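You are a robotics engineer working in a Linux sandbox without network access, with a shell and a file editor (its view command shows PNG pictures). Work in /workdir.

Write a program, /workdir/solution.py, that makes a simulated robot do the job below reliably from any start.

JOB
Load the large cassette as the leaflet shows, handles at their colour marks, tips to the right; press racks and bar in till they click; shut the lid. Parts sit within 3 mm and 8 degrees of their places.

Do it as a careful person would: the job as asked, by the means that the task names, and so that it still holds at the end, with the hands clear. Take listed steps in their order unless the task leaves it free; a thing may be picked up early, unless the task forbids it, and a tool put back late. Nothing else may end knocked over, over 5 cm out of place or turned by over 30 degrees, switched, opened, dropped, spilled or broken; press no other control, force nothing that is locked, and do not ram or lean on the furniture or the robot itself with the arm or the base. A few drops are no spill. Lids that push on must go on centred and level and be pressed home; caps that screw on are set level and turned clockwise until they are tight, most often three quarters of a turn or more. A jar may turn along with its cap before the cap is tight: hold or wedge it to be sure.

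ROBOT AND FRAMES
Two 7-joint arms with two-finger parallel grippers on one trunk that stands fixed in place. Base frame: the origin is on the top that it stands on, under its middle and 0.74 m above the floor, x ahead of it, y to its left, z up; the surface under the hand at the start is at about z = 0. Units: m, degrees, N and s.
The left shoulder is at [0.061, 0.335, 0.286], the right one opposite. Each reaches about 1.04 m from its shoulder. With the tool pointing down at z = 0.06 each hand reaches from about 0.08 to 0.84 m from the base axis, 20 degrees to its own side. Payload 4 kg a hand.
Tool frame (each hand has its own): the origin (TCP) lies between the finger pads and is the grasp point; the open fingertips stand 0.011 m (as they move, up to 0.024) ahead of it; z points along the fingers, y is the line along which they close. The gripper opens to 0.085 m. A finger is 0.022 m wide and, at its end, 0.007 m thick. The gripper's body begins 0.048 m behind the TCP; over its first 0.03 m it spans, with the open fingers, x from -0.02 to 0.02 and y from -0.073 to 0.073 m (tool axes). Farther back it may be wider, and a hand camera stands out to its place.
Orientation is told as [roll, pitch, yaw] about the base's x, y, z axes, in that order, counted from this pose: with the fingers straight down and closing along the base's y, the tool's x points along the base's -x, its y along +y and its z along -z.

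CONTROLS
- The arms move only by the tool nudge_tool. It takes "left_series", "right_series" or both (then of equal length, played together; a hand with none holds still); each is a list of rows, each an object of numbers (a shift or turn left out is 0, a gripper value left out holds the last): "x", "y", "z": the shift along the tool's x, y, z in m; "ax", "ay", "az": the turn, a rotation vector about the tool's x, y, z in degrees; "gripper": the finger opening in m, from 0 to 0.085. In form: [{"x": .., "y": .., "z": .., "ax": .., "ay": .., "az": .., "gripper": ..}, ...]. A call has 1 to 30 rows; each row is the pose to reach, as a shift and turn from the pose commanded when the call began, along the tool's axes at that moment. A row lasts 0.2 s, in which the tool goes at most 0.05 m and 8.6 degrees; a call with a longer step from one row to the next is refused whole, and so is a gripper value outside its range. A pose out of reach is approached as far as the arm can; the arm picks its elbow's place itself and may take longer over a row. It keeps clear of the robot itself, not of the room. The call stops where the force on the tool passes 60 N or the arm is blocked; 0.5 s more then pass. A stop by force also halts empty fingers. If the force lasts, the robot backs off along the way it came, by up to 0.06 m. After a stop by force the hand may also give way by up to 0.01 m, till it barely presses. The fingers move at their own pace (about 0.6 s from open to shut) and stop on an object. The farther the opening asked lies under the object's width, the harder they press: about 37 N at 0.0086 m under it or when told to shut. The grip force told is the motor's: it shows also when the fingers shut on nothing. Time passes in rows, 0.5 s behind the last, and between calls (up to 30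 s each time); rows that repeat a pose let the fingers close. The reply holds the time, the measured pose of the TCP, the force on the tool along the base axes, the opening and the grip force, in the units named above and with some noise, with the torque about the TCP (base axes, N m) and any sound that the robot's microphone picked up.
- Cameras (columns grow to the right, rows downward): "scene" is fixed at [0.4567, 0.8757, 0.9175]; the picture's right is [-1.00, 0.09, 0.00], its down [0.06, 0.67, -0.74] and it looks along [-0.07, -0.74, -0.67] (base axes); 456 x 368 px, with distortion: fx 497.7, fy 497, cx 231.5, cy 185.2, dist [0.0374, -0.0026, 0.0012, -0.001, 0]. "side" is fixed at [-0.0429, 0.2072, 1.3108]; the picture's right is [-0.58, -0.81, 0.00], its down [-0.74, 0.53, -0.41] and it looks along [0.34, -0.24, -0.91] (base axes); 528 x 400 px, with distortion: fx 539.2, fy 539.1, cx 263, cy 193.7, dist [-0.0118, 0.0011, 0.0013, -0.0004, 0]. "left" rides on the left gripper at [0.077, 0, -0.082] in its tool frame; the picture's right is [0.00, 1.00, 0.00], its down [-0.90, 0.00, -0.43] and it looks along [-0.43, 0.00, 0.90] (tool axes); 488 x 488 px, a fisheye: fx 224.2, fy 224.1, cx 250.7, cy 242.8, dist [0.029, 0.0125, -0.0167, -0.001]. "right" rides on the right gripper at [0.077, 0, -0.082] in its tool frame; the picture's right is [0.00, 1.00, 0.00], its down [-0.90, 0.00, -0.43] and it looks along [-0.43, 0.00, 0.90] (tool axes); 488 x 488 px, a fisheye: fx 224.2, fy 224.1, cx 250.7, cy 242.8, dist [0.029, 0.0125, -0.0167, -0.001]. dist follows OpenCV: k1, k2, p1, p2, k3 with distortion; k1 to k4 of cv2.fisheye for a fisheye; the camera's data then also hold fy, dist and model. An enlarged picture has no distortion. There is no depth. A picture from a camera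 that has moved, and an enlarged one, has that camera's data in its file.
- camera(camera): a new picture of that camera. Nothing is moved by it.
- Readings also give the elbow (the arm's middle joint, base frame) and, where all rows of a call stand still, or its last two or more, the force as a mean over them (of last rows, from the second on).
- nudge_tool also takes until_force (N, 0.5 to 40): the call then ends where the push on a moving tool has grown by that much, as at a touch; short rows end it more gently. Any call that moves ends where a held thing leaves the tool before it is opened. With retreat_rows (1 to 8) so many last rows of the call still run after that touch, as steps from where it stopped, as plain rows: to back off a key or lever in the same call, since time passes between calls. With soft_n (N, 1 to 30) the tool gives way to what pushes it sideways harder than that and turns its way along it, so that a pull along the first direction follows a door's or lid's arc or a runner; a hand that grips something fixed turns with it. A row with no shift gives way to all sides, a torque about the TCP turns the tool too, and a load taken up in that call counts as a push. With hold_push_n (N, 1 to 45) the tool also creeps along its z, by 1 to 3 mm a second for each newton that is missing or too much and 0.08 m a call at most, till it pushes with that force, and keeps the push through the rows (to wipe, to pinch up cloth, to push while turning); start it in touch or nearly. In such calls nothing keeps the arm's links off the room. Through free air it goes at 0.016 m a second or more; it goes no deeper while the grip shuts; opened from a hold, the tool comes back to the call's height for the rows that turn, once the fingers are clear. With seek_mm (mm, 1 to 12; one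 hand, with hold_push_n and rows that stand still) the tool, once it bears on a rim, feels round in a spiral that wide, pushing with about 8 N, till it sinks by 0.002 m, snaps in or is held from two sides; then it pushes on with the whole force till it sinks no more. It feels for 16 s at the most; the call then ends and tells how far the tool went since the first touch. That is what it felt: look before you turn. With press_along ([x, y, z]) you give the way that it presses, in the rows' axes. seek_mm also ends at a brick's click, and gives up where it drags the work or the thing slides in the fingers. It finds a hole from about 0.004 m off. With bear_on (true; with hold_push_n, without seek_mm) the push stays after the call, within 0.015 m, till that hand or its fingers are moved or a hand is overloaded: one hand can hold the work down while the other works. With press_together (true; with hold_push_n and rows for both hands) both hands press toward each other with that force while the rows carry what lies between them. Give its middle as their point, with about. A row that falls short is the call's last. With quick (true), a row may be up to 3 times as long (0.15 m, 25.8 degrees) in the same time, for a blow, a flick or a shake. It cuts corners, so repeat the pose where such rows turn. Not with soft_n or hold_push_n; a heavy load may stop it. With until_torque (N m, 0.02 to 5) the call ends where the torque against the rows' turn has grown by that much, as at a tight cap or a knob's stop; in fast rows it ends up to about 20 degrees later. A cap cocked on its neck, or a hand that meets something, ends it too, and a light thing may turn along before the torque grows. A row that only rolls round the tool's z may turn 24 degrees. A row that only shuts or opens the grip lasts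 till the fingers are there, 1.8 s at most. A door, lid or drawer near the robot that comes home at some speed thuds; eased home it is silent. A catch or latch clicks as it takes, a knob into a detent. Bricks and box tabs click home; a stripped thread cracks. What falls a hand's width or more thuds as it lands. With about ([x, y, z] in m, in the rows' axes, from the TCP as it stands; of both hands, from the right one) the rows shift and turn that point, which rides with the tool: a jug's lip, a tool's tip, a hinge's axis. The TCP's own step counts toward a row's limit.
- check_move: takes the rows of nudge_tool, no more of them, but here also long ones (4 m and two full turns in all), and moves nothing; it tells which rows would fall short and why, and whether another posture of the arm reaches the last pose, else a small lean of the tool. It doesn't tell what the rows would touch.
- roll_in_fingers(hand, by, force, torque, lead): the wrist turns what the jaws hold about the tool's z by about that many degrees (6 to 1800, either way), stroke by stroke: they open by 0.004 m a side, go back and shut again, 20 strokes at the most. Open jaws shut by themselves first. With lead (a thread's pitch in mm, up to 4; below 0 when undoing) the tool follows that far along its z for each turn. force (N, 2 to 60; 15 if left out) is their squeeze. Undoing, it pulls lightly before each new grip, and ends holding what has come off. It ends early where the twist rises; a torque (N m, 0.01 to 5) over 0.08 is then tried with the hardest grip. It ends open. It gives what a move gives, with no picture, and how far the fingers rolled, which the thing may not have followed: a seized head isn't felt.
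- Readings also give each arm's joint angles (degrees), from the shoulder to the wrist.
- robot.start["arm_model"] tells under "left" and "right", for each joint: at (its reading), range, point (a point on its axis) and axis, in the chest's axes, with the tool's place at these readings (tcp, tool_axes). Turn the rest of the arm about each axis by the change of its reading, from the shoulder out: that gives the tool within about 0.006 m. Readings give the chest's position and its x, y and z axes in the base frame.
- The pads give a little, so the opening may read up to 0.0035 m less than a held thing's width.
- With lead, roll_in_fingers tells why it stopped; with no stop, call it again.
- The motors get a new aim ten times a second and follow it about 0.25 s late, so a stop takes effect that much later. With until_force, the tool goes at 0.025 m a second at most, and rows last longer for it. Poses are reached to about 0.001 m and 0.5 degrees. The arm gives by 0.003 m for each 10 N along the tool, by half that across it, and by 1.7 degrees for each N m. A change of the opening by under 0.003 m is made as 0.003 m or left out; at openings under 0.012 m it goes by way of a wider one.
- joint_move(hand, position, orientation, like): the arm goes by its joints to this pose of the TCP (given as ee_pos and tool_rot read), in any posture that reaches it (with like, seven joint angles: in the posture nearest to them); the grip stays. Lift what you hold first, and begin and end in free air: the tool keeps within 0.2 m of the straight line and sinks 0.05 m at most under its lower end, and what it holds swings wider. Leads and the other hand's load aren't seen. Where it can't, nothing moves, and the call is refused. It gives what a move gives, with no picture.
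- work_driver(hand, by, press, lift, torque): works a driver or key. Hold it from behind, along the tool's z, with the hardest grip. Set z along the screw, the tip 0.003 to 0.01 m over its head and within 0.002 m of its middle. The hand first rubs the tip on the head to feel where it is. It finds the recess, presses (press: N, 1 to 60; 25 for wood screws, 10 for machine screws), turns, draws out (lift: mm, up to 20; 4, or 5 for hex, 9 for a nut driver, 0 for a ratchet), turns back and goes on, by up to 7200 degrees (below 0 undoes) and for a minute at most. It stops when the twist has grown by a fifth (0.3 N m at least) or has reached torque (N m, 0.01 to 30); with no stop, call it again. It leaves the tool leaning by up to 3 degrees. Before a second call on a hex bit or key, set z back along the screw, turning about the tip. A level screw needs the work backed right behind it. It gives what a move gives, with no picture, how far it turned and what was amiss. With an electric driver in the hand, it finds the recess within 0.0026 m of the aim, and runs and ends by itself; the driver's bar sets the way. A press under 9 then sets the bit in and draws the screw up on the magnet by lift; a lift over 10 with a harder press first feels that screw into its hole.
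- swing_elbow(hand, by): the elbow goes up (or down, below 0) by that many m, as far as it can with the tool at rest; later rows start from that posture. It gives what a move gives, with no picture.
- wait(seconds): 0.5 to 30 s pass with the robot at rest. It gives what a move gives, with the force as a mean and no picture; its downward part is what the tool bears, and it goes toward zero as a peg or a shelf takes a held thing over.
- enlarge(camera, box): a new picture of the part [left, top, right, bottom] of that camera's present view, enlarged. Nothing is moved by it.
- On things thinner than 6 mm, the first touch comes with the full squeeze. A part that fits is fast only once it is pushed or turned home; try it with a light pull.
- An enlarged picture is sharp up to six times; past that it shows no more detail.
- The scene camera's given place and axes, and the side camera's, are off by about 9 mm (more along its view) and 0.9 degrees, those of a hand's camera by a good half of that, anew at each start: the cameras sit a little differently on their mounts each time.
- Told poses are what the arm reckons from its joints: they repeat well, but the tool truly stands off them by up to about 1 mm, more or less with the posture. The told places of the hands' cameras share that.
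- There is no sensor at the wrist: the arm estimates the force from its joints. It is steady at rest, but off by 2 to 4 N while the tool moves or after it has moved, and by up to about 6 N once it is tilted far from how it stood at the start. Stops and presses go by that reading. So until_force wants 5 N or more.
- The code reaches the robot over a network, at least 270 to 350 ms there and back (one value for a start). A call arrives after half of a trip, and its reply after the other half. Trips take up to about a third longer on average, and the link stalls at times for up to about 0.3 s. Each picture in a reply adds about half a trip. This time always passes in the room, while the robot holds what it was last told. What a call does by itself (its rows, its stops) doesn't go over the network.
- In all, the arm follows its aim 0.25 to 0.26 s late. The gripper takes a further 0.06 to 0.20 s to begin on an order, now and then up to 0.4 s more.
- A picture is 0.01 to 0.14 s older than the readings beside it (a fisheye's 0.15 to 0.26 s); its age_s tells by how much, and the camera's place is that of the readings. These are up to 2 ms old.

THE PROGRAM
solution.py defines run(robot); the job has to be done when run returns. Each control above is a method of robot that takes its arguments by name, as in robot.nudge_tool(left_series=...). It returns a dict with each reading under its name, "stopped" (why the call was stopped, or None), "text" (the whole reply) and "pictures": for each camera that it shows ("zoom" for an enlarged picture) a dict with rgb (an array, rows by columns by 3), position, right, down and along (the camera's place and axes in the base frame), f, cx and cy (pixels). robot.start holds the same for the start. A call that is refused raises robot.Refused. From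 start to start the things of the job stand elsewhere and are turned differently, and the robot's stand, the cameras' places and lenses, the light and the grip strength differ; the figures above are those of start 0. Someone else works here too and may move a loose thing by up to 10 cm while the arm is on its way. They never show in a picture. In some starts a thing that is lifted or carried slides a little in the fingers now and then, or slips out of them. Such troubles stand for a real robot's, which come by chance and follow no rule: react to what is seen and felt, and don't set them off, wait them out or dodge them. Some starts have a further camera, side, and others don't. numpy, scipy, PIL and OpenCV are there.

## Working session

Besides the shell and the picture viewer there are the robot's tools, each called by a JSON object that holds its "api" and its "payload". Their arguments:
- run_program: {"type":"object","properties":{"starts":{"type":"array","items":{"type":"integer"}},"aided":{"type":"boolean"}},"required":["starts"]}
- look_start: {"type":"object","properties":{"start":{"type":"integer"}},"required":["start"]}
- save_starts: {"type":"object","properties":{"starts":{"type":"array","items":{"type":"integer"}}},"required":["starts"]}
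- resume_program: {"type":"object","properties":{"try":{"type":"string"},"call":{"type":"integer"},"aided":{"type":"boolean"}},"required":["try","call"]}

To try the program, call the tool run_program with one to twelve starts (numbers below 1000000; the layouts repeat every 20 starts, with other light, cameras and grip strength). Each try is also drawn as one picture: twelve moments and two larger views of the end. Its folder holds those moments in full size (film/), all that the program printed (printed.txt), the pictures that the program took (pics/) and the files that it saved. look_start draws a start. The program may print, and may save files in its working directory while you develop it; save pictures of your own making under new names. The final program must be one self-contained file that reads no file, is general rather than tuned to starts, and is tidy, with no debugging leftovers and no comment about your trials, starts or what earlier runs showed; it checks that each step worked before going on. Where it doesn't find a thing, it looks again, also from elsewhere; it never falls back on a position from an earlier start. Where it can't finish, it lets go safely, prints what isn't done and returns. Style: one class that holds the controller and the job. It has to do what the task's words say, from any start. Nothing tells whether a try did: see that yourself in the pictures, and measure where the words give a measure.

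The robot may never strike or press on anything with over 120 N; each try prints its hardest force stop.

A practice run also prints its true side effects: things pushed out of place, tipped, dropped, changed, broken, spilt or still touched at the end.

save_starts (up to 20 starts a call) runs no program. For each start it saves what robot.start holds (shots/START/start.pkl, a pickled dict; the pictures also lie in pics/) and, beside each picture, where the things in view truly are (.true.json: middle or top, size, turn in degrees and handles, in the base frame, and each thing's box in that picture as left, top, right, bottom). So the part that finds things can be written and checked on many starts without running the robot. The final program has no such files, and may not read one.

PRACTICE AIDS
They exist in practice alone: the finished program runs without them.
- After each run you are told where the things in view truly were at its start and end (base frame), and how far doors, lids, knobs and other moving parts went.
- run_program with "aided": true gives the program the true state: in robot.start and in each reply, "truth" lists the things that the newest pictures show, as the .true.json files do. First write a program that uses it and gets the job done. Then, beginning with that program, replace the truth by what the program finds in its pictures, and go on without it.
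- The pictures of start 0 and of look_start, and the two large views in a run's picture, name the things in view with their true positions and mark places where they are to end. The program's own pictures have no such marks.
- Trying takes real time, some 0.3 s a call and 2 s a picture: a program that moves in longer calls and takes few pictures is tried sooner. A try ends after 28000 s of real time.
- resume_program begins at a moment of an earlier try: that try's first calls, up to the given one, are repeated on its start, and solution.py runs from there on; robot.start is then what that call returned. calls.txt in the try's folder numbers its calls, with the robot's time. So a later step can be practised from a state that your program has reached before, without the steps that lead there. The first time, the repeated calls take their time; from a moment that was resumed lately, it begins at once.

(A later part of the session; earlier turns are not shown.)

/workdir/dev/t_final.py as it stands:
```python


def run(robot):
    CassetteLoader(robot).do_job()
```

{"api": "run_program", "payload": {"starts": [5000,5123,5244,5366,5488,5510,5631,5752,5878,5999,6101,6215], "aided": true}}

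```text
start 5000: the program ran to its end; ended at 904 s after 512 calls; force stops 0; side effects: none; picture: runs/028_start5000/film.png
truly, at the start (base frame, m): large steel cassette middle [0.323, -0.176, 0.018], turned 4.0 degrees; blue mirror middle [0.37, 0.057, 0.019], turned -66.0 degrees; yellow probe middle [0.427, 0.087, 0.019], turned -66.0 degrees; red scaler middle [0.28, 0.022, 0.019], turned -66.0 degrees; green plugger middle [0.397, 0.074, 0.019], turned -66.0 degrees; purple burnisher middle [0.309, 0.035, 0.019], turned -66.0 degrees; black spatula middle [0.34, 0.045, 0.019], turned -66.0 degrees; notched rack middle [0.3, -0.308, 0.009], turned -90.0 degrees; notched rack middle [0.408, -0.374, 0.006], turned -90.0 degrees; orange holding bar middle [0.285, -0.437, 0.005], turned -87.0 degrees; large cassette lid middle [0.314, -0.049, 0.125], turned to 112.0 degrees (shut 0.0, open 112.0); leaflet middle [0.622, 0.156, 0.133], turned -79.0 degrees; instrument rest middle [0.347, 0.067, 0.01], turned -66.0 degrees; red waste tray middle [0.28, 0.31, 0.014], turned -90.0 degrees; ultraviolet cabinet door middle [0.433, -0.774, 0.237], turned to 0.0 degrees (shut 0.0, open 110.0); mouth prop middle [0.35, -0.7, 0.129], turned 110.0 degrees
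truly, at the end (base frame, m): large steel cassette middle [0.324, -0.174, 0.018], turned 5.0 degrees; blue mirror middle [0.326, -0.112, 0.019], turned 5.0 degrees; yellow probe middle [0.322, -0.137, 0.019], turned 5.0 degrees; red scaler middle [0.326, -0.162, 0.019], turned 5.0 degrees; green plugger middle [0.327, -0.187, 0.019], turned 5.0 degrees; purple burnisher middle [0.33, -0.212, 0.019], turned 5.0 degrees; black spatula middle [0.335, -0.237, 0.019], turned 5.0 degrees; notched rack middle [0.287, -0.178, 0.015], turned 5.0 degrees; notched rack middle [0.361, -0.171, 0.015], turned -175.0 degrees; orange holding bar middle [0.324, -0.174, 0.029], turned -175.0 degrees; large cassette lid middle [0.324, -0.177, 0.037], turned to -0.0 degrees (shut 0.0, open 112.0); green trap lid middle [0.29, 0.5, 0.107], turned -90.0 degrees; clogged strainer middle [0.26, 0.665, 0.04], turned -90.0 degrees; suction trap middle [0.29, 0.5, 0.049], turned -90.0 degrees; instrument rest middle [0.35, 0.068, 0.01], turned -66.0 degrees
truly, parts that move: large cassette lid turns from 0 (shut) to 112 (open) degrees: 112 at the start, 0 to 112 on the way, -0 at the end; ultraviolet cabinet door turns from 0 (shut) to 110 (open) degrees: 0 at the start, 0 to 0 on the way, 0 at the end
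The cassette is loaded and shut.
t=903 picks=212212121

start 5123: the program ran to its end; ended at 952 s after 527 calls; force stops 0; side effects: none; picture: runs/028_start5123/film.png
truly, at the start (base frame, m): large steel cassette middle [0.346, -0.418, 0.018], turned -6.0 degrees; blue mirror middle [0.361, -0.218, 0.019], turned -92.0 degrees; yellow probe middle [0.425, -0.216, 0.019], turned -92.0 degrees; red scaler middle [0.265, -0.21, 0.019], turned -92.0 degrees; green plugger middle [0.393, -0.215, 0.019], turned -92.0 degrees; purple burnisher middle [0.297, -0.211, 0.019], turned -92.0 degrees; black spatula middle [0.329, -0.216, 0.019], turned -92.0 degrees; notched rack middle [0.265, -0.582, 0.009], turned -101.0 degrees; notched rack middle [0.157, -0.648, 0.006], turned 100.0 degrees; orange holding bar middle [0.452, -0.609, 0.005], turned 142.0 degrees; large cassette lid middle [0.359, -0.291, 0.125], turned to 112.0 degrees (shut 0.0, open 112.0); red waste tray middle [0.28, 0.06, 0.014], turned -90.0 degrees; instrument rest middle [0.345, -0.199, 0.01], turned -92.0 degrees; leaflet middle [0.608, -0.194, 0.133], turned -96.0 degrees; green trap lid middle [0.29, 0.25, 0.107], turned -90.0 degrees; suction trap middle [0.29, 0.25, 0.049], turned -90.0 degrees
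truly, at the end (base frame, m): large steel cassette middle [0.344, -0.418, 0.018], turned -6.0 degrees; blue mirror middle [0.356, -0.357, 0.019], turned -6.0 degrees; yellow probe middle [0.351, -0.381, 0.019], turned -6.0 degrees; red scaler middle [0.347, -0.405, 0.019], turned -6.0 degrees; green plugger middle [0.345, -0.43, 0.019], turned -6.0 degrees; purple burnisher middle [0.342, -0.455, 0.019], turned -6.0 degrees; black spatula middle [0.342, -0.481, 0.019], turned -6.0 degrees; notched rack middle [0.381, -0.422, 0.015], turned 174.0 degrees; notched rack middle [0.307, -0.414, 0.015], turned -6.0 degrees; orange holding bar middle [0.344, -0.418, 0.029], turned -6.0 degrees; large cassette lid middle [0.344, -0.42, 0.037], turned to -0.0 degrees (shut 0.0, open 112.0); instrument rest middle [0.346, -0.199, 0.01], turned -92.0 degrees; clogged strainer middle [0.26, 0.415, 0.04], turned -90.0 degrees; leaflet middle [0.608, -0.194, 0.133], turned -96.0 degrees; green trap lid middle [0.29, 0.25, 0.107], turned -90.0 degrees
truly, parts that move: large cassette lid turns from 0 (shut) to 112 (open) degrees: 112 at the start, -0 to 112 on the way, -0 at the end; ultraviolet cabinet door turns from 0 (shut) to 110 (open) degrees: 0 at the start, 0 to 0 on the way, 0 at the end
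The cassette is loaded and shut.
t=952 picks=122222211

start 5244: the program ran to its end; ended at 857 s after 449 calls; force stops 0; side effects: none; picture: runs/028_start5244/film.png
truly, at the start (base frame, m): large steel cassette middle [0.259, -0.565, 0.018], turned 5.0 degrees; blue mirror middle [0.351, -0.346, 0.019], turned -91.0 degrees; yellow probe middle [0.415, -0.342, 0.019], turned -91.0 degrees; red scaler middle [0.255, -0.34, 0.019], turned -91.0 degrees; green plugger middle [0.383, -0.341, 0.019], turned -91.0 degrees; purple burnisher middle [0.287, -0.34, 0.019], turned -91.0 degrees; black spatula middle [0.319, -0.344, 0.019], turned -91.0 degrees; notched rack middle [0.213, -0.705, 0.009], turned -92.0 degrees; notched rack middle [0.061, -0.702, 0.006], turned 152.0 degrees; orange holding bar middle [0.339, -0.796, 0.005], turned -102.0 degrees; large cassette lid middle [0.248, -0.438, 0.125], turned to 112.0 degrees (shut 0.0, open 112.0); green trap lid middle [0.24, 0.1, 0.107], turned -90.0 degrees; red waste tray middle [0.23, -0.09, 0.014], turned -90.0 degrees; suction trap middle [0.24, 0.1, 0.049], turned -90.0 degrees; instrument rest middle [0.335, -0.327, 0.01], turned -91.0 degrees; leaflet middle [0.587, -0.261, 0.133], turned -85.0 degrees
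truly, at the end (base frame, m): large steel cassette middle [0.26, -0.571, 0.018], turned 5.0 degrees; blue mirror middle [0.261, -0.509, 0.019], turned 5.0 degrees; yellow probe middle [0.26, -0.533, 0.019], turned 5.0 degrees; red scaler middle [0.26, -0.559, 0.019], turned 5.0 degrees; green plugger middle [0.262, -0.583, 0.019], turned 5.0 degrees; purple burnisher middle [0.265, -0.608, 0.019], turned 5.0 degrees; black spatula middle [0.27, -0.633, 0.019], turned 5.0 degrees; notched rack middle [0.223, -0.574, 0.015], turned 5.0 degrees; notched rack middle [0.297, -0.568, 0.015], turned 4.0 degrees; orange holding bar middle [0.26, -0.571, 0.029], turned 5.0 degrees; large cassette lid middle [0.26, -0.574, 0.037], turned to -0.0 degrees (shut 0.0, open 112.0); instrument rest middle [0.337, -0.327, 0.01], turned -91.0 degrees
truly, parts that move: large cassette lid turns from 0 (shut) to 112 (open) degrees: 112 at the start, -0 to 112 on the way, -0 at the end; ultraviolet cabinet door turns from 0 (shut) to 110 (open) degrees: 0 at the start, 0 to 0 on the way, 0 at the end
The cassette is loaded and shut.
t=857 picks=121111121

start 5366: the program ran to its end; ended at 797 s after 438 calls; force stops 0; side effects: none; picture: runs/028_start5366/film.png
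truly, at the start (base frame, m): large steel cassette middle [0.349, -0.199, 0.018], turned -170.0 degrees; blue mirror middle [0.261, 0.013, 0.019], turned -92.0 degrees; yellow probe middle [0.326, 0.015, 0.019], turned -92.0 degrees; red scaler middle [0.166, 0.021, 0.019], turned -92.0 degrees; green plugger middle [0.294, 0.016, 0.019], turned -92.0 degrees; purple burnisher middle [0.198, 0.02, 0.019], turned -92.0 degrees; black spatula middle [0.23, 0.015, 0.019], turned -92.0 degrees; notched rack middle [0.283, -0.532, 0.006], turned 112.0 degrees; notched rack middle [0.281, -0.367, 0.009], turned -116.0 degrees; orange holding bar middle [0.182, -0.444, 0.005], turned 82.0 degrees; large cassette lid middle [0.373, -0.324, 0.125], turned to 112.0 degrees (shut 0.0, open 112.0); leaflet middle [0.651, 0.093, 0.133], turned -94.0 degrees; instrument rest middle [0.245, 0.032, 0.01], turned -92.0 degrees; red waste tray middle [0.28, 0.26, 0.014], turned -90.0 degrees; mouth prop middle [0.35, -0.75, 0.129], turned 110.0 degrees; ultraviolet cabinet door middle [0.433, -0.824, 0.237], turned to 0.0 degrees (shut 0.0, open 110.0)
truly, at the end (base frame, m): large steel cassette middle [0.35, -0.198, 0.018], turned -169.0 degrees; blue mirror middle [0.356, -0.261, 0.019], turned -169.0 degrees; yellow probe middle [0.355, -0.235, 0.019], turned -169.0 degrees; red scaler middle [0.35, -0.211, 0.019], turned -169.0 degrees; green plugger middle [0.345, -0.186, 0.019], turned -169.0 degrees; purple burnisher middle [0.34, -0.162, 0.019], turned -169.0 degrees; black spatula middle [0.334, -0.137, 0.019], turned -169.0 degrees; notched rack middle [0.386, -0.191, 0.015], turned 11.0 degrees; notched rack middle [0.313, -0.205, 0.015], turned 11.0 degrees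; orange holding bar middle [0.35, -0.198, 0.029], turned -169.0 degrees; large cassette lid middle [0.349, -0.195, 0.037], turned to -0.0 degrees (shut 0.0, open 112.0); green trap lid middle [0.29, 0.45, 0.107], turned -90.0 degrees; instrument rest middle [0.247, 0.032, 0.01], turned -92.0 degrees; suction trap middle [0.29, 0.45, 0.049], turned -90.0 degrees
truly, parts that move: large cassette lid turns from 0 (shut) to 112 (open) degrees: 112 at the start, -0 to 112 on the way, -0 at the end; ultraviolet cabinet door turns from 0 (shut) to 110 (open) degrees: 0 at the start, 0 to 0 on the way, 0 at the end
The cassette is loaded and shut.
t=797 picks=131121111

start 5488: the program ran to its end; ended at 942 s after 517 calls; force stops 0; side effects: none; picture: runs/028_start5488/film.png
truly, at the start (base frame, m): large steel cassette middle [0.185, -0.12, 0.018], turned 6.0 degrees; blue mirror middle [0.255, 0.086, 0.019], turned -86.0 degrees; yellow probe middle [0.318, 0.095, 0.019], turned -86.0 degrees; red scaler middle [0.159, 0.083, 0.019], turned -86.0 degrees; green plugger middle [0.286, 0.093, 0.019], turned -86.0 degrees; purple burnisher middle [0.19, 0.085, 0.019], turned -86.0 degrees; black spatula middle [0.223, 0.084, 0.019], turned -86.0 degrees; notched rack middle [0.306, -0.251, 0.009], turned -84.0 degrees; notched rack middle [0.368, -0.092, 0.006], turned 143.0 degrees; orange holding bar middle [0.275, -0.332, 0.005], turned -105.0 degrees; leaflet middle [0.611, 0.194, 0.133], turned -104.0 degrees; instrument rest middle [0.236, 0.103, 0.01], turned -86.0 degrees; large cassette lid middle [0.17, 0.007, 0.125], turned to 112.0 degrees (shut 0.0, open 112.0); red waste tray middle [0.28, 0.36, 0.014], turned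 -90.0 degrees
truly, at the end (base frame, m): large steel cassette middle [0.185, -0.122, 0.018], turned 6.0 degrees; blue mirror middle [0.185, -0.059, 0.019], turned 6.0 degrees; yellow probe middle [0.184, -0.085, 0.019], turned 6.0 degrees; red scaler middle [0.187, -0.109, 0.019], turned 6.0 degrees; green plugger middle [0.189, -0.134, 0.019], turned 6.0 degrees; purple burnisher middle [0.191, -0.159, 0.019], turned 6.0 degrees; black spatula middle [0.198, -0.184, 0.019], turned 6.0 degrees; notched rack middle [0.222, -0.118, 0.015], turned 6.0 degrees; notched rack middle [0.149, -0.126, 0.015], turned -173.0 degrees; orange holding bar middle [0.185, -0.122, 0.029], turned 6.0 degrees; large cassette lid middle [0.186, -0.125, 0.037], turned to -0.0 degrees (shut 0.0, open 112.0); green trap lid middle [0.29, 0.55, 0.107], turned -90.0 degrees; suction trap middle [0.29, 0.55, 0.049], turned -90.0 degrees; clogged strainer middle [0.26, 0.715, 0.04], turned -90.0 degrees; instrument rest middle [0.238, 0.103, 0.01], turned -86.0 degrees
truly, parts that move: large cassette lid turns from 0 (shut) to 112 (open) degrees: 112 at the start, -0 to 112 on the way, -0 at the end; ultraviolet cabinet door turns from 0 (shut) to 110 (open) degrees: 0 at the start, 0 to 0 on the way, 0 at the end; ultraviolet cabinet power switch turns from 0 (shut) to 50 (open) degrees: -0 at the start, -0 to -0 on the way, -0 at the end
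The cassette is loaded and shut.
t=942 picks=122212121

start 5510: the program ran to its end; ended at 736 s after 403 calls; force stops 0; side effects: none; picture: runs/028_start5510/film.png
truly, at the start (base frame, m): large steel cassette middle [0.417, -0.083, 0.018], turned 88.0 degrees; blue mirror middle [0.334, 0.18, 0.019], turned -76.0 degrees; yellow probe middle [0.395, 0.2, 0.019], turned -76.0 degrees; red scaler middle [0.24, 0.161, 0.019], turned -76.0 degrees; green plugger middle [0.364, 0.192, 0.019], turned -76.0 degrees; purple burnisher middle [0.271, 0.169, 0.019], turned -76.0 degrees; black spatula middle [0.303, 0.173, 0.019], turned -76.0 degrees; notched rack middle [0.201, -0.212, 0.006], turned -97.0 degrees; notched rack middle [0.37, -0.284, 0.009], turned -95.0 degrees; orange holding bar middle [0.44, -0.348, 0.005], turned 91.0 degrees; large cassette lid middle [0.29, -0.077, 0.125], turned to 112.0 degrees (shut 0.0, open 112.0); leaflet middle [0.66, 0.257, 0.133], turned -90.0 degrees; instrument rest middle [0.314, 0.194, 0.01], turned -76.0 degrees; mouth prop middle [0.35, -0.6, 0.129], turned 110.0 degrees; red waste tray middle [0.28, 0.41, 0.014], turned -90.0 degrees
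truly, at the end (base frame, m): large steel cassette middle [0.417, -0.081, 0.018], turned 88.0 degrees; blue mirror middle [0.354, -0.073, 0.019], turned 88.0 degrees; yellow probe middle [0.379, -0.078, 0.019], turned 88.0 degrees; red scaler middle [0.405, -0.079, 0.019], turned 88.0 degrees; green plugger middle [0.429, -0.08, 0.019], turned 88.0 degrees; purple burnisher middle [0.455, -0.08, 0.019], turned 88.0 degrees; black spatula middle [0.48, -0.078, 0.019], turned 88.0 degrees; notched rack middle [0.415, -0.118, 0.015], turned 88.0 degrees; notched rack middle [0.418, -0.044, 0.015], turned -92.0 degrees; orange holding bar middle [0.417, -0.081, 0.029], turned 88.0 degrees; large cassette lid middle [0.419, -0.081, 0.037], turned to -0.0 degrees (shut 0.0, open 112.0); green trap lid middle [0.29, 0.6, 0.107], turned -90.0 degrees; suction trap middle [0.29, 0.6, 0.049], turned -90.0 degrees; clogged strainer middle [0.26, 0.765, 0.04], turned -90.0 degrees; instrument rest middle [0.316, 0.194, 0.01], turned -76.0 degrees; red waste tray middle [0.28, 0.41, 0.014], turned -90.0 degrees
truly, parts that move: large cassette lid turns from 0 (shut) to 112 (open) degrees: 112 at the start, -0 to 112 on the way, -0 at the end; ultraviolet cabinet door turns from 0 (shut) to 110 (open) degrees: 0 at the start, 0 to 0 on the way, 0 at the end; ultraviolet cabinet power switch turns from 0 (shut) to 50 (open) degrees: -0 at the start, -0 to -0 on the way, -0 at the end
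The cassette is loaded and shut.
t=736 picks=211111111

start 5631: the program ran to its end; ended at 866 s after 485 calls; force stops 0; side effects: none; picture: runs/028_start5631/film.png
truly, at the start (base frame, m): large steel cassette middle [0.256, -0.097, 0.018], turned 177.0 degrees; blue mirror middle [0.291, 0.108, 0.019], turned -94.0 degrees; yellow probe middle [0.355, 0.108, 0.019], turned -94.0 degrees; red scaler middle [0.196, 0.119, 0.019], turned -94.0 degrees; green plugger middle [0.324, 0.11, 0.019], turned -94.0 degrees; purple burnisher middle [0.228, 0.116, 0.019], turned -94.0 degrees; black spatula middle [0.259, 0.111, 0.019], turned -94.0 degrees; notched rack middle [0.421, -0.108, 0.006], turned 4.0 degrees; notched rack middle [0.344, -0.274, 0.006], turned 84.0 degrees; orange holding bar middle [0.205, -0.35, 0.005], turned -114.0 degrees; leaflet middle [0.608, 0.157, 0.133], turned -75.0 degrees; large cassette lid middle [0.249, -0.224, 0.125], turned to 112.0 degrees (shut 0.0, open 112.0); instrument rest middle [0.276, 0.127, 0.01], turned -94.0 degrees; red waste tray middle [0.28, 0.36, 0.014], turned -90.0 degrees; green trap lid middle [0.29, 0.55, 0.107], turned -90.0 degrees
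truly, at the end (base frame, m): large steel cassette middle [0.256, -0.094, 0.018], turned 178.0 degrees; blue mirror middle [0.247, -0.156, 0.019], turned 178.0 degrees; yellow probe middle [0.252, -0.132, 0.019], turned 178.0 degrees; red scaler middle [0.252, -0.107, 0.019], turned 178.0 degrees; green plugger middle [0.256, -0.082, 0.019], turned 178.0 degrees; purple burnisher middle [0.255, -0.057, 0.019], turned 178.0 degrees; black spatula middle [0.253, -0.032, 0.019], turned 178.0 degrees; notched rack middle [0.219, -0.093, 0.015], turned 177.0 degrees; notched rack middle [0.293, -0.096, 0.015], turned -3.0 degrees; orange holding bar middle [0.256, -0.094, 0.029], turned -2.0 degrees; green trap lid middle [0.29, 0.55, 0.107], turned -90.0 degrees; large cassette lid middle [0.256, -0.092, 0.037], turned to -0.0 degrees (shut 0.0, open 112.0); instrument rest middle [0.277, 0.127, 0.01], turned -94.0 degrees; suction trap middle [0.29, 0.55, 0.049], turned -90.0 degrees; clogged strainer middle [0.26, 0.715, 0.04], turned -90.0 degrees
truly, parts that move: large cassette lid turns from 0 (shut) to 112 (open) degrees: 112 at the start, -0 to 112 on the way, -0 at the end; ultraviolet cabinet door turns from 0 (shut) to 110 (open) degrees: 0 at the start, 0 to 0 on the way, 0 at the end; ultraviolet cabinet power switch turns from 0 (shut) to 50 (open) degrees: -0 at the start, -0 to -0 on the way, -0 at the end
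Setback: the green instrument does not go in
The cassette is loaded and shut.
t=866 picks=222121111

start 5752: the program ran to its end; ended at 797 s after 437 calls; force stops 0; side effects: none; picture: runs/028_start5752/film.png
truly, at the start (base frame, m): large steel cassette middle [0.269, -0.11, 0.018], turned 8.0 degrees; blue mirror middle [0.325, 0.129, 0.019], turned -70.0 degrees; yellow probe middle [0.384, 0.155, 0.019], turned -70.0 degrees; red scaler middle [0.233, 0.101, 0.019], turned -70.0 degrees; green plugger middle [0.353, 0.144, 0.019], turned -70.0 degrees; purple burnisher middle [0.263, 0.112, 0.019], turned -70.0 degrees; black spatula middle [0.294, 0.119, 0.019], turned -70.0 degrees; notched rack middle [0.37, -0.243, 0.009], turned -86.0 degrees; notched rack middle [0.335, -0.33, 0.006], turned 121.0 degrees; orange holding bar middle [0.292, -0.432, 0.005], turned -68.0 degrees; large cassette lid middle [0.251, 0.016, 0.125], turned to 112.0 degrees (shut 0.0, open 112.0); leaflet middle [0.646, 0.12, 0.133], turned -95.0 degrees; instrument rest middle [0.303, 0.141, 0.01], turned -70.0 degrees; red waste tray middle [0.28, 0.36, 0.014], turned -90.0 degrees
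truly, at the end (base frame, m): large steel cassette middle [0.271, -0.114, 0.018], turned 8.0 degrees; blue mirror middle [0.269, -0.051, 0.019], turned 8.0 degrees; yellow probe middle [0.267, -0.076, 0.019], turned 8.0 degrees; red scaler middle [0.271, -0.101, 0.019], turned 8.0 degrees; green plugger middle [0.274, -0.126, 0.019], turned 8.0 degrees; purple burnisher middle [0.278, -0.151, 0.019], turned 8.0 degrees; black spatula middle [0.284, -0.175, 0.019], turned 8.0 degrees; notched rack middle [0.308, -0.109, 0.015], turned 8.0 degrees; notched rack middle [0.234, -0.119, 0.015], turned 8.0 degrees; orange holding bar middle [0.271, -0.114, 0.029], turned 8.0 degrees; green trap lid middle [0.29, 0.55, 0.107], turned -90.0 degrees; large cassette lid middle [0.271, -0.116, 0.037], turned to -0.0 degrees (shut 0.0, open 112.0); suction trap middle [0.29, 0.55, 0.049], turned -90.0 degrees; clogged strainer middle [0.26, 0.715, 0.04], turned -90.0 degrees
truly, parts that move: large cassette lid turns from 0 (shut) to 112 (open) degrees: 112 at the start, -0 to 112 on the way, -0 at the end; ultraviolet cabinet door turns from 0 (shut) to 110 (open) degrees: 0 at the start, 0 to 0 on the way, 0 at the end; ultraviolet cabinet power switch turns from 0 (shut) to 50 (open) degrees: -0 at the start, -0 to -0 on the way, -0 at the end
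The cassette is loaded and shut.
t=797 picks=122111121

start 5878: the program ran to its end; ended at 728 s after 427 calls; force stops 0; side effects: none; picture: runs/028_start5878/film.png
truly, at the start (base frame, m): large steel cassette middle [0.383, -0.12, 0.018], turned -84.0 degrees; blue mirror middle [0.356, 0.142, 0.019], turned -55.0 degrees; yellow probe middle [0.406, 0.183, 0.019], turned -55.0 degrees; red scaler middle [0.275, 0.091, 0.019], turned -55.0 degrees; green plugger middle [0.38, 0.164, 0.019], turned -55.0 degrees; purple burnisher middle [0.301, 0.109, 0.019], turned -55.0 degrees; black spatula middle [0.329, 0.125, 0.019], turned -55.0 degrees; notched rack middle [0.354, -0.262, 0.009], turned -89.0 degrees; notched rack middle [0.155, -0.04, 0.006], turned 4.0 degrees; orange holding bar middle [0.312, -0.341, 0.005], turned -71.0 degrees; large cassette lid middle [0.51, -0.107, 0.125], turned to 112.0 degrees (shut 0.0, open 112.0); instrument rest middle [0.332, 0.148, 0.01], turned -55.0 degrees; leaflet middle [0.644, 0.122, 0.133], turned -97.0 degrees; red waste tray middle [0.28, 0.36, 0.014], turned -90.0 degrees; green trap lid middle [0.29, 0.55, 0.107], turned -90.0 degrees; suction trap middle [0.29, 0.55, 0.049], turned -90.0 degrees
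truly, at the end (base frame, m): large steel cassette middle [0.381, -0.119, 0.018], turned -85.0 degrees; blue mirror middle [0.444, -0.119, 0.019], turned -85.0 degrees; yellow probe middle [0.419, -0.117, 0.019], turned -85.0 degrees; red scaler middle [0.394, -0.12, 0.019], turned -85.0 degrees; green plugger middle [0.369, -0.122, 0.019], turned -85.0 degrees; purple burnisher middle [0.344, -0.125, 0.019], turned -85.0 degrees; black spatula middle [0.319, -0.13, 0.019], turned -85.0 degrees; notched rack middle [0.378, -0.082, 0.015], turned 95.0 degrees; notched rack middle [0.384, -0.156, 0.015], turned 96.0 degrees; orange holding bar middle [0.381, -0.119, 0.029], turned -85.0 degrees; green trap lid middle [0.29, 0.55, 0.107], turned -90.0 degrees; large cassette lid middle [0.378, -0.12, 0.037], turned to -0.0 degrees (shut 0.0, open 112.0); suction trap middle [0.29, 0.55, 0.049], turned -90.0 degrees; clogged strainer middle [0.26, 0.715, 0.04], turned -90.0 degrees
truly, parts that move: large cassette lid turns from 0 (shut) to 112 (open) degrees: 112 at the start, -0 to 112 on the way, -0 at the end; ultraviolet cabinet door turns from 0 (shut) to 110 (open) degrees: 0 at the start, 0 to 0 on the way, 0 at the end; ultraviolet cabinet power switch turns from 0 (shut) to 50 (open) degrees: -0 at the start, -0 to -0 on the way, -0 at the end
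The cassette is loaded and shut.
t=728 picks=121111111

start 5999: the program ran to its end; ended at 821 s after 446 calls; force stops 0; side effects: none; picture: runs/028_start5999/film.png
truly, at the start (base frame, m): large steel cassette middle [0.323, -0.311, 0.018], turned -88.0 degrees; blue mirror middle [0.216, -0.056, 0.019], turned -70.0 degrees; yellow probe middle [0.274, -0.03, 0.019], turned -70.0 degrees; red scaler middle [0.124, -0.084, 0.019], turned -70.0 degrees; green plugger middle [0.244, -0.041, 0.019], turned -70.0 degrees; purple burnisher middle [0.154, -0.073, 0.019], turned -70.0 degrees; black spatula middle [0.185, -0.066, 0.019], turned -70.0 degrees; notched rack middle [0.383, -0.514, 0.006], turned 67.0 degrees; notched rack middle [0.152, -0.583, 0.006], turned -77.0 degrees; orange holding bar middle [0.172, -0.485, 0.005], turned -113.0 degrees; large cassette lid middle [0.45, -0.307, 0.125], turned to 112.0 degrees (shut 0.0, open 112.0); leaflet middle [0.613, -0.085, 0.133], turned -85.0 degrees; red waste tray middle [0.28, 0.16, 0.014], turned -90.0 degrees; instrument rest middle [0.194, -0.044, 0.01], turned -70.0 degrees; green trap lid middle [0.29, 0.35, 0.107], turned -90.0 degrees; suction trap middle [0.29, 0.35, 0.049], turned -90.0 degrees
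truly, at the end (base frame, m): large steel cassette middle [0.32, -0.31, 0.018], turned -88.0 degrees; blue mirror middle [0.382, -0.314, 0.019], turned -88.0 degrees; yellow probe middle [0.358, -0.31, 0.019], turned -88.0 degrees; red scaler middle [0.333, -0.311, 0.019], turned -88.0 degrees; green plugger middle [0.308, -0.312, 0.019], turned -88.0 degrees; purple burnisher middle [0.283, -0.314, 0.019], turned -88.0 degrees; black spatula middle [0.258, -0.318, 0.019], turned -88.0 degrees; notched rack middle [0.319, -0.273, 0.015], turned 92.0 degrees; notched rack middle [0.322, -0.347, 0.015], turned 92.0 degrees; orange holding bar middle [0.32, -0.31, 0.029], turned -88.0 degrees; large cassette lid middle [0.318, -0.31, 0.037], turned to -0.0 degrees (shut 0.0, open 112.0); green trap lid middle [0.29, 0.35, 0.107], turned -90.0 degrees; clogged strainer middle [0.26, 0.515, 0.04], turned -90.0 degrees; suction trap middle [0.29, 0.35, 0.049], turned -90.0 degrees
truly, parts that move: large cassette lid turns from 0 (shut) to 112 (open) degrees: 112 at the start, 0 to 112 on the way, -0 at the end; ultraviolet cabinet door turns from 0 (shut) to 110 (open) degrees: 0 at the start, 0 to 0 on the way, 0 at the end
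The cassette is loaded and shut.
t=820 picks=231111111

start 6101: the program ran to its end; ended at 835 s after 486 calls; force stops 0; side effects: none; picture: runs/028_start6101/film.png
truly, at the start (base frame, m): large steel cassette middle [0.42, -0.157, 0.018], turned -90.0 degrees; blue mirror middle [0.254, 0.104, 0.019], turned -110.0 degrees; yellow probe middle [0.315, 0.086, 0.019], turned -110.0 degrees; red scaler middle [0.165, 0.141, 0.019], turned -110.0 degrees; green plugger middle [0.285, 0.097, 0.019], turned -110.0 degrees; purple burnisher middle [0.195, 0.13, 0.019], turned -110.0 degrees; black spatula middle [0.224, 0.116, 0.019], turned -110.0 degrees; notched rack middle [0.147, -0.297, 0.006], turned -179.0 degrees; notched rack middle [0.181, -0.106, 0.006], turned 154.0 degrees; orange holding bar middle [0.371, -0.361, 0.005], turned -147.0 degrees; large cassette lid middle [0.547, -0.158, 0.125], turned to 112.0 degrees (shut 0.0, open 112.0); leaflet middle [0.554, 0.175, 0.133], turned -87.0 degrees; red waste tray middle [0.28, 0.36, 0.014], turned -90.0 degrees; instrument rest middle [0.244, 0.127, 0.01], turned -110.0 degrees; green trap lid middle [0.29, 0.55, 0.107], turned -90.0 degrees; suction trap middle [0.29, 0.55, 0.049], turned -90.0 degrees
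truly, at the end (base frame, m): large steel cassette middle [0.419, -0.157, 0.018], turned -90.0 degrees; blue mirror middle [0.481, -0.164, 0.019], turned -90.0 degrees; yellow probe middle [0.457, -0.16, 0.019], turned -90.0 degrees; red scaler middle [0.431, -0.159, 0.019], turned -91.0 degrees; green plugger middle [0.407, -0.159, 0.019], turned -90.0 degrees; purple burnisher middle [0.382, -0.16, 0.019], turned -91.0 degrees; black spatula middle [0.356, -0.163, 0.019], turned -91.0 degrees; notched rack middle [0.419, -0.194, 0.015], turned -91.0 degrees; notched rack middle [0.419, -0.12, 0.015], turned 90.0 degrees; orange holding bar middle [0.419, -0.157, 0.029], turned 89.0 degrees; green trap lid middle [0.29, 0.55, 0.107], turned -90.0 degrees; large cassette lid middle [0.416, -0.157, 0.037], turned to -0.0 degrees (shut 0.0, open 112.0); suction trap middle [0.29, 0.55, 0.049], turned -90.0 degrees
truly, parts that move: large cassette lid turns from 0 (shut) to 112 (open) degrees: 112 at the start, -0 to 112 on the way, -0 at the end; ultraviolet cabinet door turns from 0 (shut) to 110 (open) degrees: 0 at the start, 0 to 0 on the way, 0 at the end; ultraviolet cabinet power switch turns from 0 (shut) to 50 (open) degrees: -0 at the start, -0 to -0 on the way, -0 at the end
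Setback: stopped in row 6 (right hand): the held thing left the tool; the commanded pose is now the measured one
The cassette is loaded and shut.
t=835 picks=332111111

start 6215: the program ran to its end; ended at 917 s after 521 calls; force stops 0; side effects: none; picture: runs/028_start6215/film.png
truly, at the start (base frame, m): large steel cassette middle [0.342, -0.117, 0.018], turned -77.0 degrees; blue mirror middle [0.313, 0.138, 0.019], turned -73.0 degrees; yellow probe middle [0.373, 0.161, 0.019], turned -73.0 degrees; red scaler middle [0.22, 0.115, 0.019], turned -73.0 degrees; green plugger middle [0.342, 0.152, 0.019], turned -73.0 degrees; purple burnisher middle [0.25, 0.124, 0.019], turned -73.0 degrees; black spatula middle [0.282, 0.13, 0.019], turned -73.0 degrees; notched rack middle [0.423, -0.378, 0.006], turned 94.0 degrees; notched rack middle [0.111, -0.13, 0.006], turned 20.0 degrees; orange holding bar middle [0.256, -0.309, 0.005], turned 82.0 degrees; large cassette lid middle [0.466, -0.088, 0.125], turned to 112.0 degrees (shut 0.0, open 112.0); leaflet middle [0.593, 0.179, 0.133], turned -87.0 degrees; instrument rest middle [0.292, 0.151, 0.01], turned -73.0 degrees; red waste tray middle [0.28, 0.36, 0.014], turned -90.0 degrees; green trap lid middle [0.29, 0.55, 0.107], turned -90.0 degrees; suction trap middle [0.29, 0.55, 0.049], turned -90.0 degrees
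truly, at the end (base frame, m): large steel cassette middle [0.339, -0.116, 0.018], turned -78.0 degrees; blue mirror middle [0.401, -0.108, 0.019], turned -78.0 degrees; yellow probe middle [0.375, -0.11, 0.019], turned -78.0 degrees; red scaler middle [0.351, -0.116, 0.019], turned -78.0 degrees; green plugger middle [0.327, -0.121, 0.019], turned -78.0 degrees; purple burnisher middle [0.303, -0.126, 0.019], turned -77.0 degrees; black spatula middle [0.278, -0.135, 0.019], turned -78.0 degrees; notched rack middle [0.331, -0.08, 0.015], turned -78.0 degrees; notched rack middle [0.347, -0.152, 0.015], turned 103.0 degrees; orange holding bar middle [0.339, -0.116, 0.029], turned 103.0 degrees; green trap lid middle [0.29, 0.55, 0.107], turned -90.0 degrees; large cassette lid middle [0.336, -0.117, 0.037], turned to -0.0 degrees (shut 0.0, open 112.0); suction trap middle [0.29, 0.55, 0.049], turned -90.0 degrees; clogged strainer middle [0.26, 0.715, 0.04], turned -90.0 degrees; instrument rest middle [0.292, 0.151, 0.01], turned -73.0 degrees
truly, parts that move: large cassette lid turns from 0 (shut) to 112 (open) degrees: 112 at the start, -0 to 112 on the way, -0 at the end; ultraviolet cabinet door turns from 0 (shut) to 110 (open) degrees: 0 at the start, 0 to 0 on the way, 0 at the end; ultraviolet cabinet power switch turns from 0 (shut) to 50 (open) degrees: -0 at the start, -0 to -0 on the way, -0 at the end
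Setback: the fingers missed the first rack
The cassette is loaded and shut.
t=917 picks=332122111
```

```bash
cd /workdir && cp dev/final_026.py solution.py && cmp solution.py <(cat dev/core.py dev/t_final.py) && python -m py_compile solution.py && wc -l solution.py && grep -n -i -E "truth|open\(|imwrite|\.save\(|pickle|trial|start [0-9]|run [0-9]" solution.py; cat dev/chk2.py
```

```text
1683 solution.py
804:            trial, fringe = guess @ frame(change[:3], change[3:6]), change[6]
805:            return np.concatenate([sample(field, self.project(view, moved(trial, rim))) + fringe
import numpy as np
# cassette x y yaw | blue yellow red green purple black rack rack bar  (x y z yaw, mm)
D={201:((419,-158,-91),[(482,-165,19,-91),(457,-160,19,-91),(432,-161,19,-91),(407,-159,19,-91),(382,-160,19,-91),(357,-162,19,-91),(419,-195,15,-91),(420,-121,15,89),(419,-158,29,89)]),
202:((230,-68,1),[(235,-5,19,1),(231,-30,19,1),(231,-55,19,1),(231,-80,19,1),(234,-104,19,1),(237,-130,19,1),(193,-68,15,1),(267,-67,15,-179),(230,-68,29,1)]),
205:((340,-87,-88),[(403,-92,19,-88),(377,-87,19,-89),(352,-88,19,-89),(328,-89,19,-88),(303,-91,19,-88),(277,-94,19,-88),(338,-50,15,92),(341,-124,15,-88),(340,-87,29,92)]),
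207:((272,-133,-3),[(282,-71,19,-3),(276,-96,19,-3),(275,-121,19,-3),(273,-146,19,-2),(273,-170,19,-3),(275,-196,19,-3),(309,-135,15,177),(235,-131,15,-3),(272,-133,29,177)]),
209:((436,-319,-166),[(445,-381,19,-166),(443,-356,19,-166),(436,-332,19,-166),(432,-307,19,-166),(424,-283,19,-166),(415,-259,19,-166),(400,-328,15,-165),(472,-309,15,14),(436,-319,29,14)]),
213:((363,-111,14),[(355,-48,19,14),(357,-73,19,14),(363,-98,19,14),(369,-122,19,14),(374,-147,19,14),(383,-170,19,14),(399,-102,15,-166),(327,-119,15,-166),(363,-111,29,14)]),
214:((200,-46,-90),[(262,-53,19,-90),(237,-48,19,-90),(212,-48,19,-90),(187,-48,19,-90),(162,-47,19,-91),(137,-51,19,-90),(199,-83,15,90),(200,-9,15,90),(200,-46,29,-90)]),
215:((339,-117,-77),[(401,-110,19,-77),(376,-110,19,-77),(351,-115,19,-77),(327,-122,19,-77),(303,-127,19,-77),(279,-135,19,-77),(347,-153,15,103),(330,-81,15,-77),(339,-117,29,103)]),
216:((355,-93,-90),[(418,-100,19,-90),(392,-95,19,-91),(368,-95,19,-90),(343,-95,19,-90),(317,-96,19,-90),(292,-98,19,-90),(355,-56,15,-90),(355,-130,15,89),(355,-93,29,89)]),
217:((471,-188,143),[(429,-235,19,143),(447,-217,19,143),(462,-197,19,143),(477,-177,19,143),(492,-156,19,143),(505,-135,19,143),(501,-211,15,-38),(442,-166,15,-37),(471,-188,29,143)])}
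N=[(6.5,62.5,19),(2,37.5,19),(2,12.5,19),(2,-12.5,19),(2,-37.5,19),(5.5,-62.5,19),None,None,(0,0,29)]
for s,(c,P) in D.items():
    a=np.radians(c[2]); R=np.array([[np.cos(a),np.sin(a),0],[-np.sin(a),np.cos(a),0],[0,0,1]]); E=[];W=[]
    for i,(p,n) in enumerate(zip(P,N)):
        q=R@(np.array(p[:3])-(c[0],c[1],0)); E.append(np.linalg.norm(q-(n or (37*np.sign(q[0]),0,15))))
        w=p[3]-c[2]; W.append(abs((w+180)%360-180 if i<6 else (w+90)%180-90))
    print(s,np.round(E,1),'max',round(max(E),1),'deg',max(W))
```

```bash
cd /workdir && sed -n 1,140p solution.py
```

```text
"""Load the large instrument cassette as its leaflet shows, and shut the lid.

The right arm does the work, guided by its hand camera; the left arm stands aside.
Lengths are in metres, angles in degrees, and a pose is a 4 x 4 matrix.

The cassette's frame has its origin on the table, x to the right and y towards the hinge.
A part's frame has its origin in its middle and x along it (towards an instrument's tip).
"""
import copy
import itertools
import re
from types import SimpleNamespace

import cv2
import numpy as np
from scipy import ndimage
from scipy.spatial.transform import Rotation

X, Y, Z = np.eye(3)
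DOWN = np.diag([-1.0, 1.0, -1.0, 1.0])

# The robot.
SHOULDER = np.array([0.06, -0.335, 0.286])
UPPER_ARM, FOREARM, HAND = 0.4208, 0.3143, 0.3095
HOME = (0.42, -0.2, 0.40)
LEFT_PARK = (0.25, 0.58, 0.40)
WIDE_OPEN = 0.085
FINGER_HALF_WIDTH = 0.011
STIFFNESS = 2800.0

# The room.
CEILING = 0.36
CELL = 0.02
ROOM_CORNER = np.array([-0.2, -1.1, 0.0])
ROOM_CELLS = (55, 85, 28)
SURVEY_SPOTS = ((0.33, 0.17), (0.33, -0.04), (0.36, -0.25), (0.33, -0.46), (0.26, -0.67))

# Hue and least saturation of each colour, once the table is balanced to TABLE_RGB.
TABLE_RGB = np.array([0.838, 1.0, 0.919])
HUES = {"red": (3, 0.33), "orange": (30, 0.42), "yellow": (52, 0.40), "green": (141, 0.36),
        "teal": (186, 0.39), "blue": (215, 0.37), "purple": (264, 0.23)}
HANDLE_COLOURS = ("black", "purple", "green", "red", "yellow", "blue")

# The cassette.
FLOOR = 0.006
ROWS = (np.arange(6) - 2.5) * 0.025
MARK_X = -0.083
SLOTS_X = (-0.060, -0.014, 0.0, 0.014, 0.060, 0.072, 0.084)
SLOTS_Y = (-0.060, -0.020, 0.020, 0.060)
RACK_X, RACK_Z = 0.037, 0.0148
HANDLE_X, HANDLE_Z = -0.015, 0.019
BAR_Z = 0.0294
HINGE = (0.0, 0.092, 0.037)
LID_OPEN = 112.0
TOOTH = 0.0144

# Handling.
APPROACH = 0.06     # How far off the hand waits before it goes in.
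BERTH = 0.02        # How far it keeps from things on its way.
DETOUR = 7.0        # The cost of setting a part aside to take it anew.
FULL_PRESS = 47.0   # The force at which a press gives up, in newtons.
ATTEMPTS = 30       # The most steps to be spent on one part.


def frame(shift=(0, 0, 0), turn=(0, 0, 0)):
    """Poses from shifts and rotation vectors."""
    shift, turn = np.broadcast_arrays(np.asarray(shift, float), np.asarray(turn, float))
    pose = np.zeros(shift.shape[:-1] + (4, 4))
    turns = Rotation.from_rotvec(np.radians(turn).reshape(-1, 3))
    pose[..., :3, :3] = turns.as_matrix().reshape(shift.shape + (3,))
    pose[..., :3, 3] = shift
    pose[..., 3, 3] = 1
    return pose


def inverse(pose):
    return np.linalg.inv(pose)


def offset(origin, pose):
    """Shift and rotation vector that lead from origin to pose, along the origin's axes."""
    step = inverse(origin) @ pose
    return np.r_[step[:3, 3], Rotation.from_matrix(step[:3, :3]).as_rotvec(degrees=True)]


def moved(pose, points):
    """Points (n x 3) carried by a pose, or by each of several."""
    return np.asarray(points) @ np.swapaxes(pose[..., :3, :3], -1, -2) + pose[..., None, :3, 3]


def length(vectors):
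    return np.linalg.norm(vectors, axis=-1)


def unit(vectors):
    return vectors / np.maximum(length(vectors), 1e-9)[..., None]


def wrap(angle):
    return (angle + 180) % 360 - 180


def bearing(vectors):
    return np.degrees(np.arctan2(vectors[..., 1], vectors[..., 0]))


def about(axis, angles):
    """Poses that turn about an axis."""
    return frame(turn=np.multiply.outer(angles, axis))


def roll_of(pose):
    """How far a frame is turned about its x axis, counted from z pointing up."""
    return np.degrees(np.arctan2(pose[2, 1], pose[2, 2]))


def grid(*axes):
    """All combinations of the given values, one to a row."""
    return np.stack(np.meshgrid(*axes, indexing="ij"), -1).reshape(-1, len(axes)).astype(float)


def box(pose, middle, half, rounding=0.0):
    """A solid: a box about a point in the given frame, with a layer all round it."""
    return SimpleNamespace(pose=pose @ frame(middle), half=np.array(half), rounding=rounding)


def corners(solid, extra=0.0):
    half = solid.half + solid.rounding + extra
    return moved(solid.pose, grid((-1, 1), (-1, 1), (-1, 1)) * half)


def loft(rings):
    """A shape that spans rings of corners: its faces, and points along its edges."""
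    vertices, count = np.vstack(rings), len(rings[0])
    loops = np.arange(len(vertices)).reshape(-1, count)
    sides = [[near[i - 1], near[i], far[i], far[i - 1]]
             for near, far in zip(loops, loops[1:]) for i in range(count)]
    edges = {frozenset((side[i - 1], side[i])) for side in sides for i in range(4)}
    rims = []
    for first, second in vertices[sorted(map(sorted, edges))]:
```

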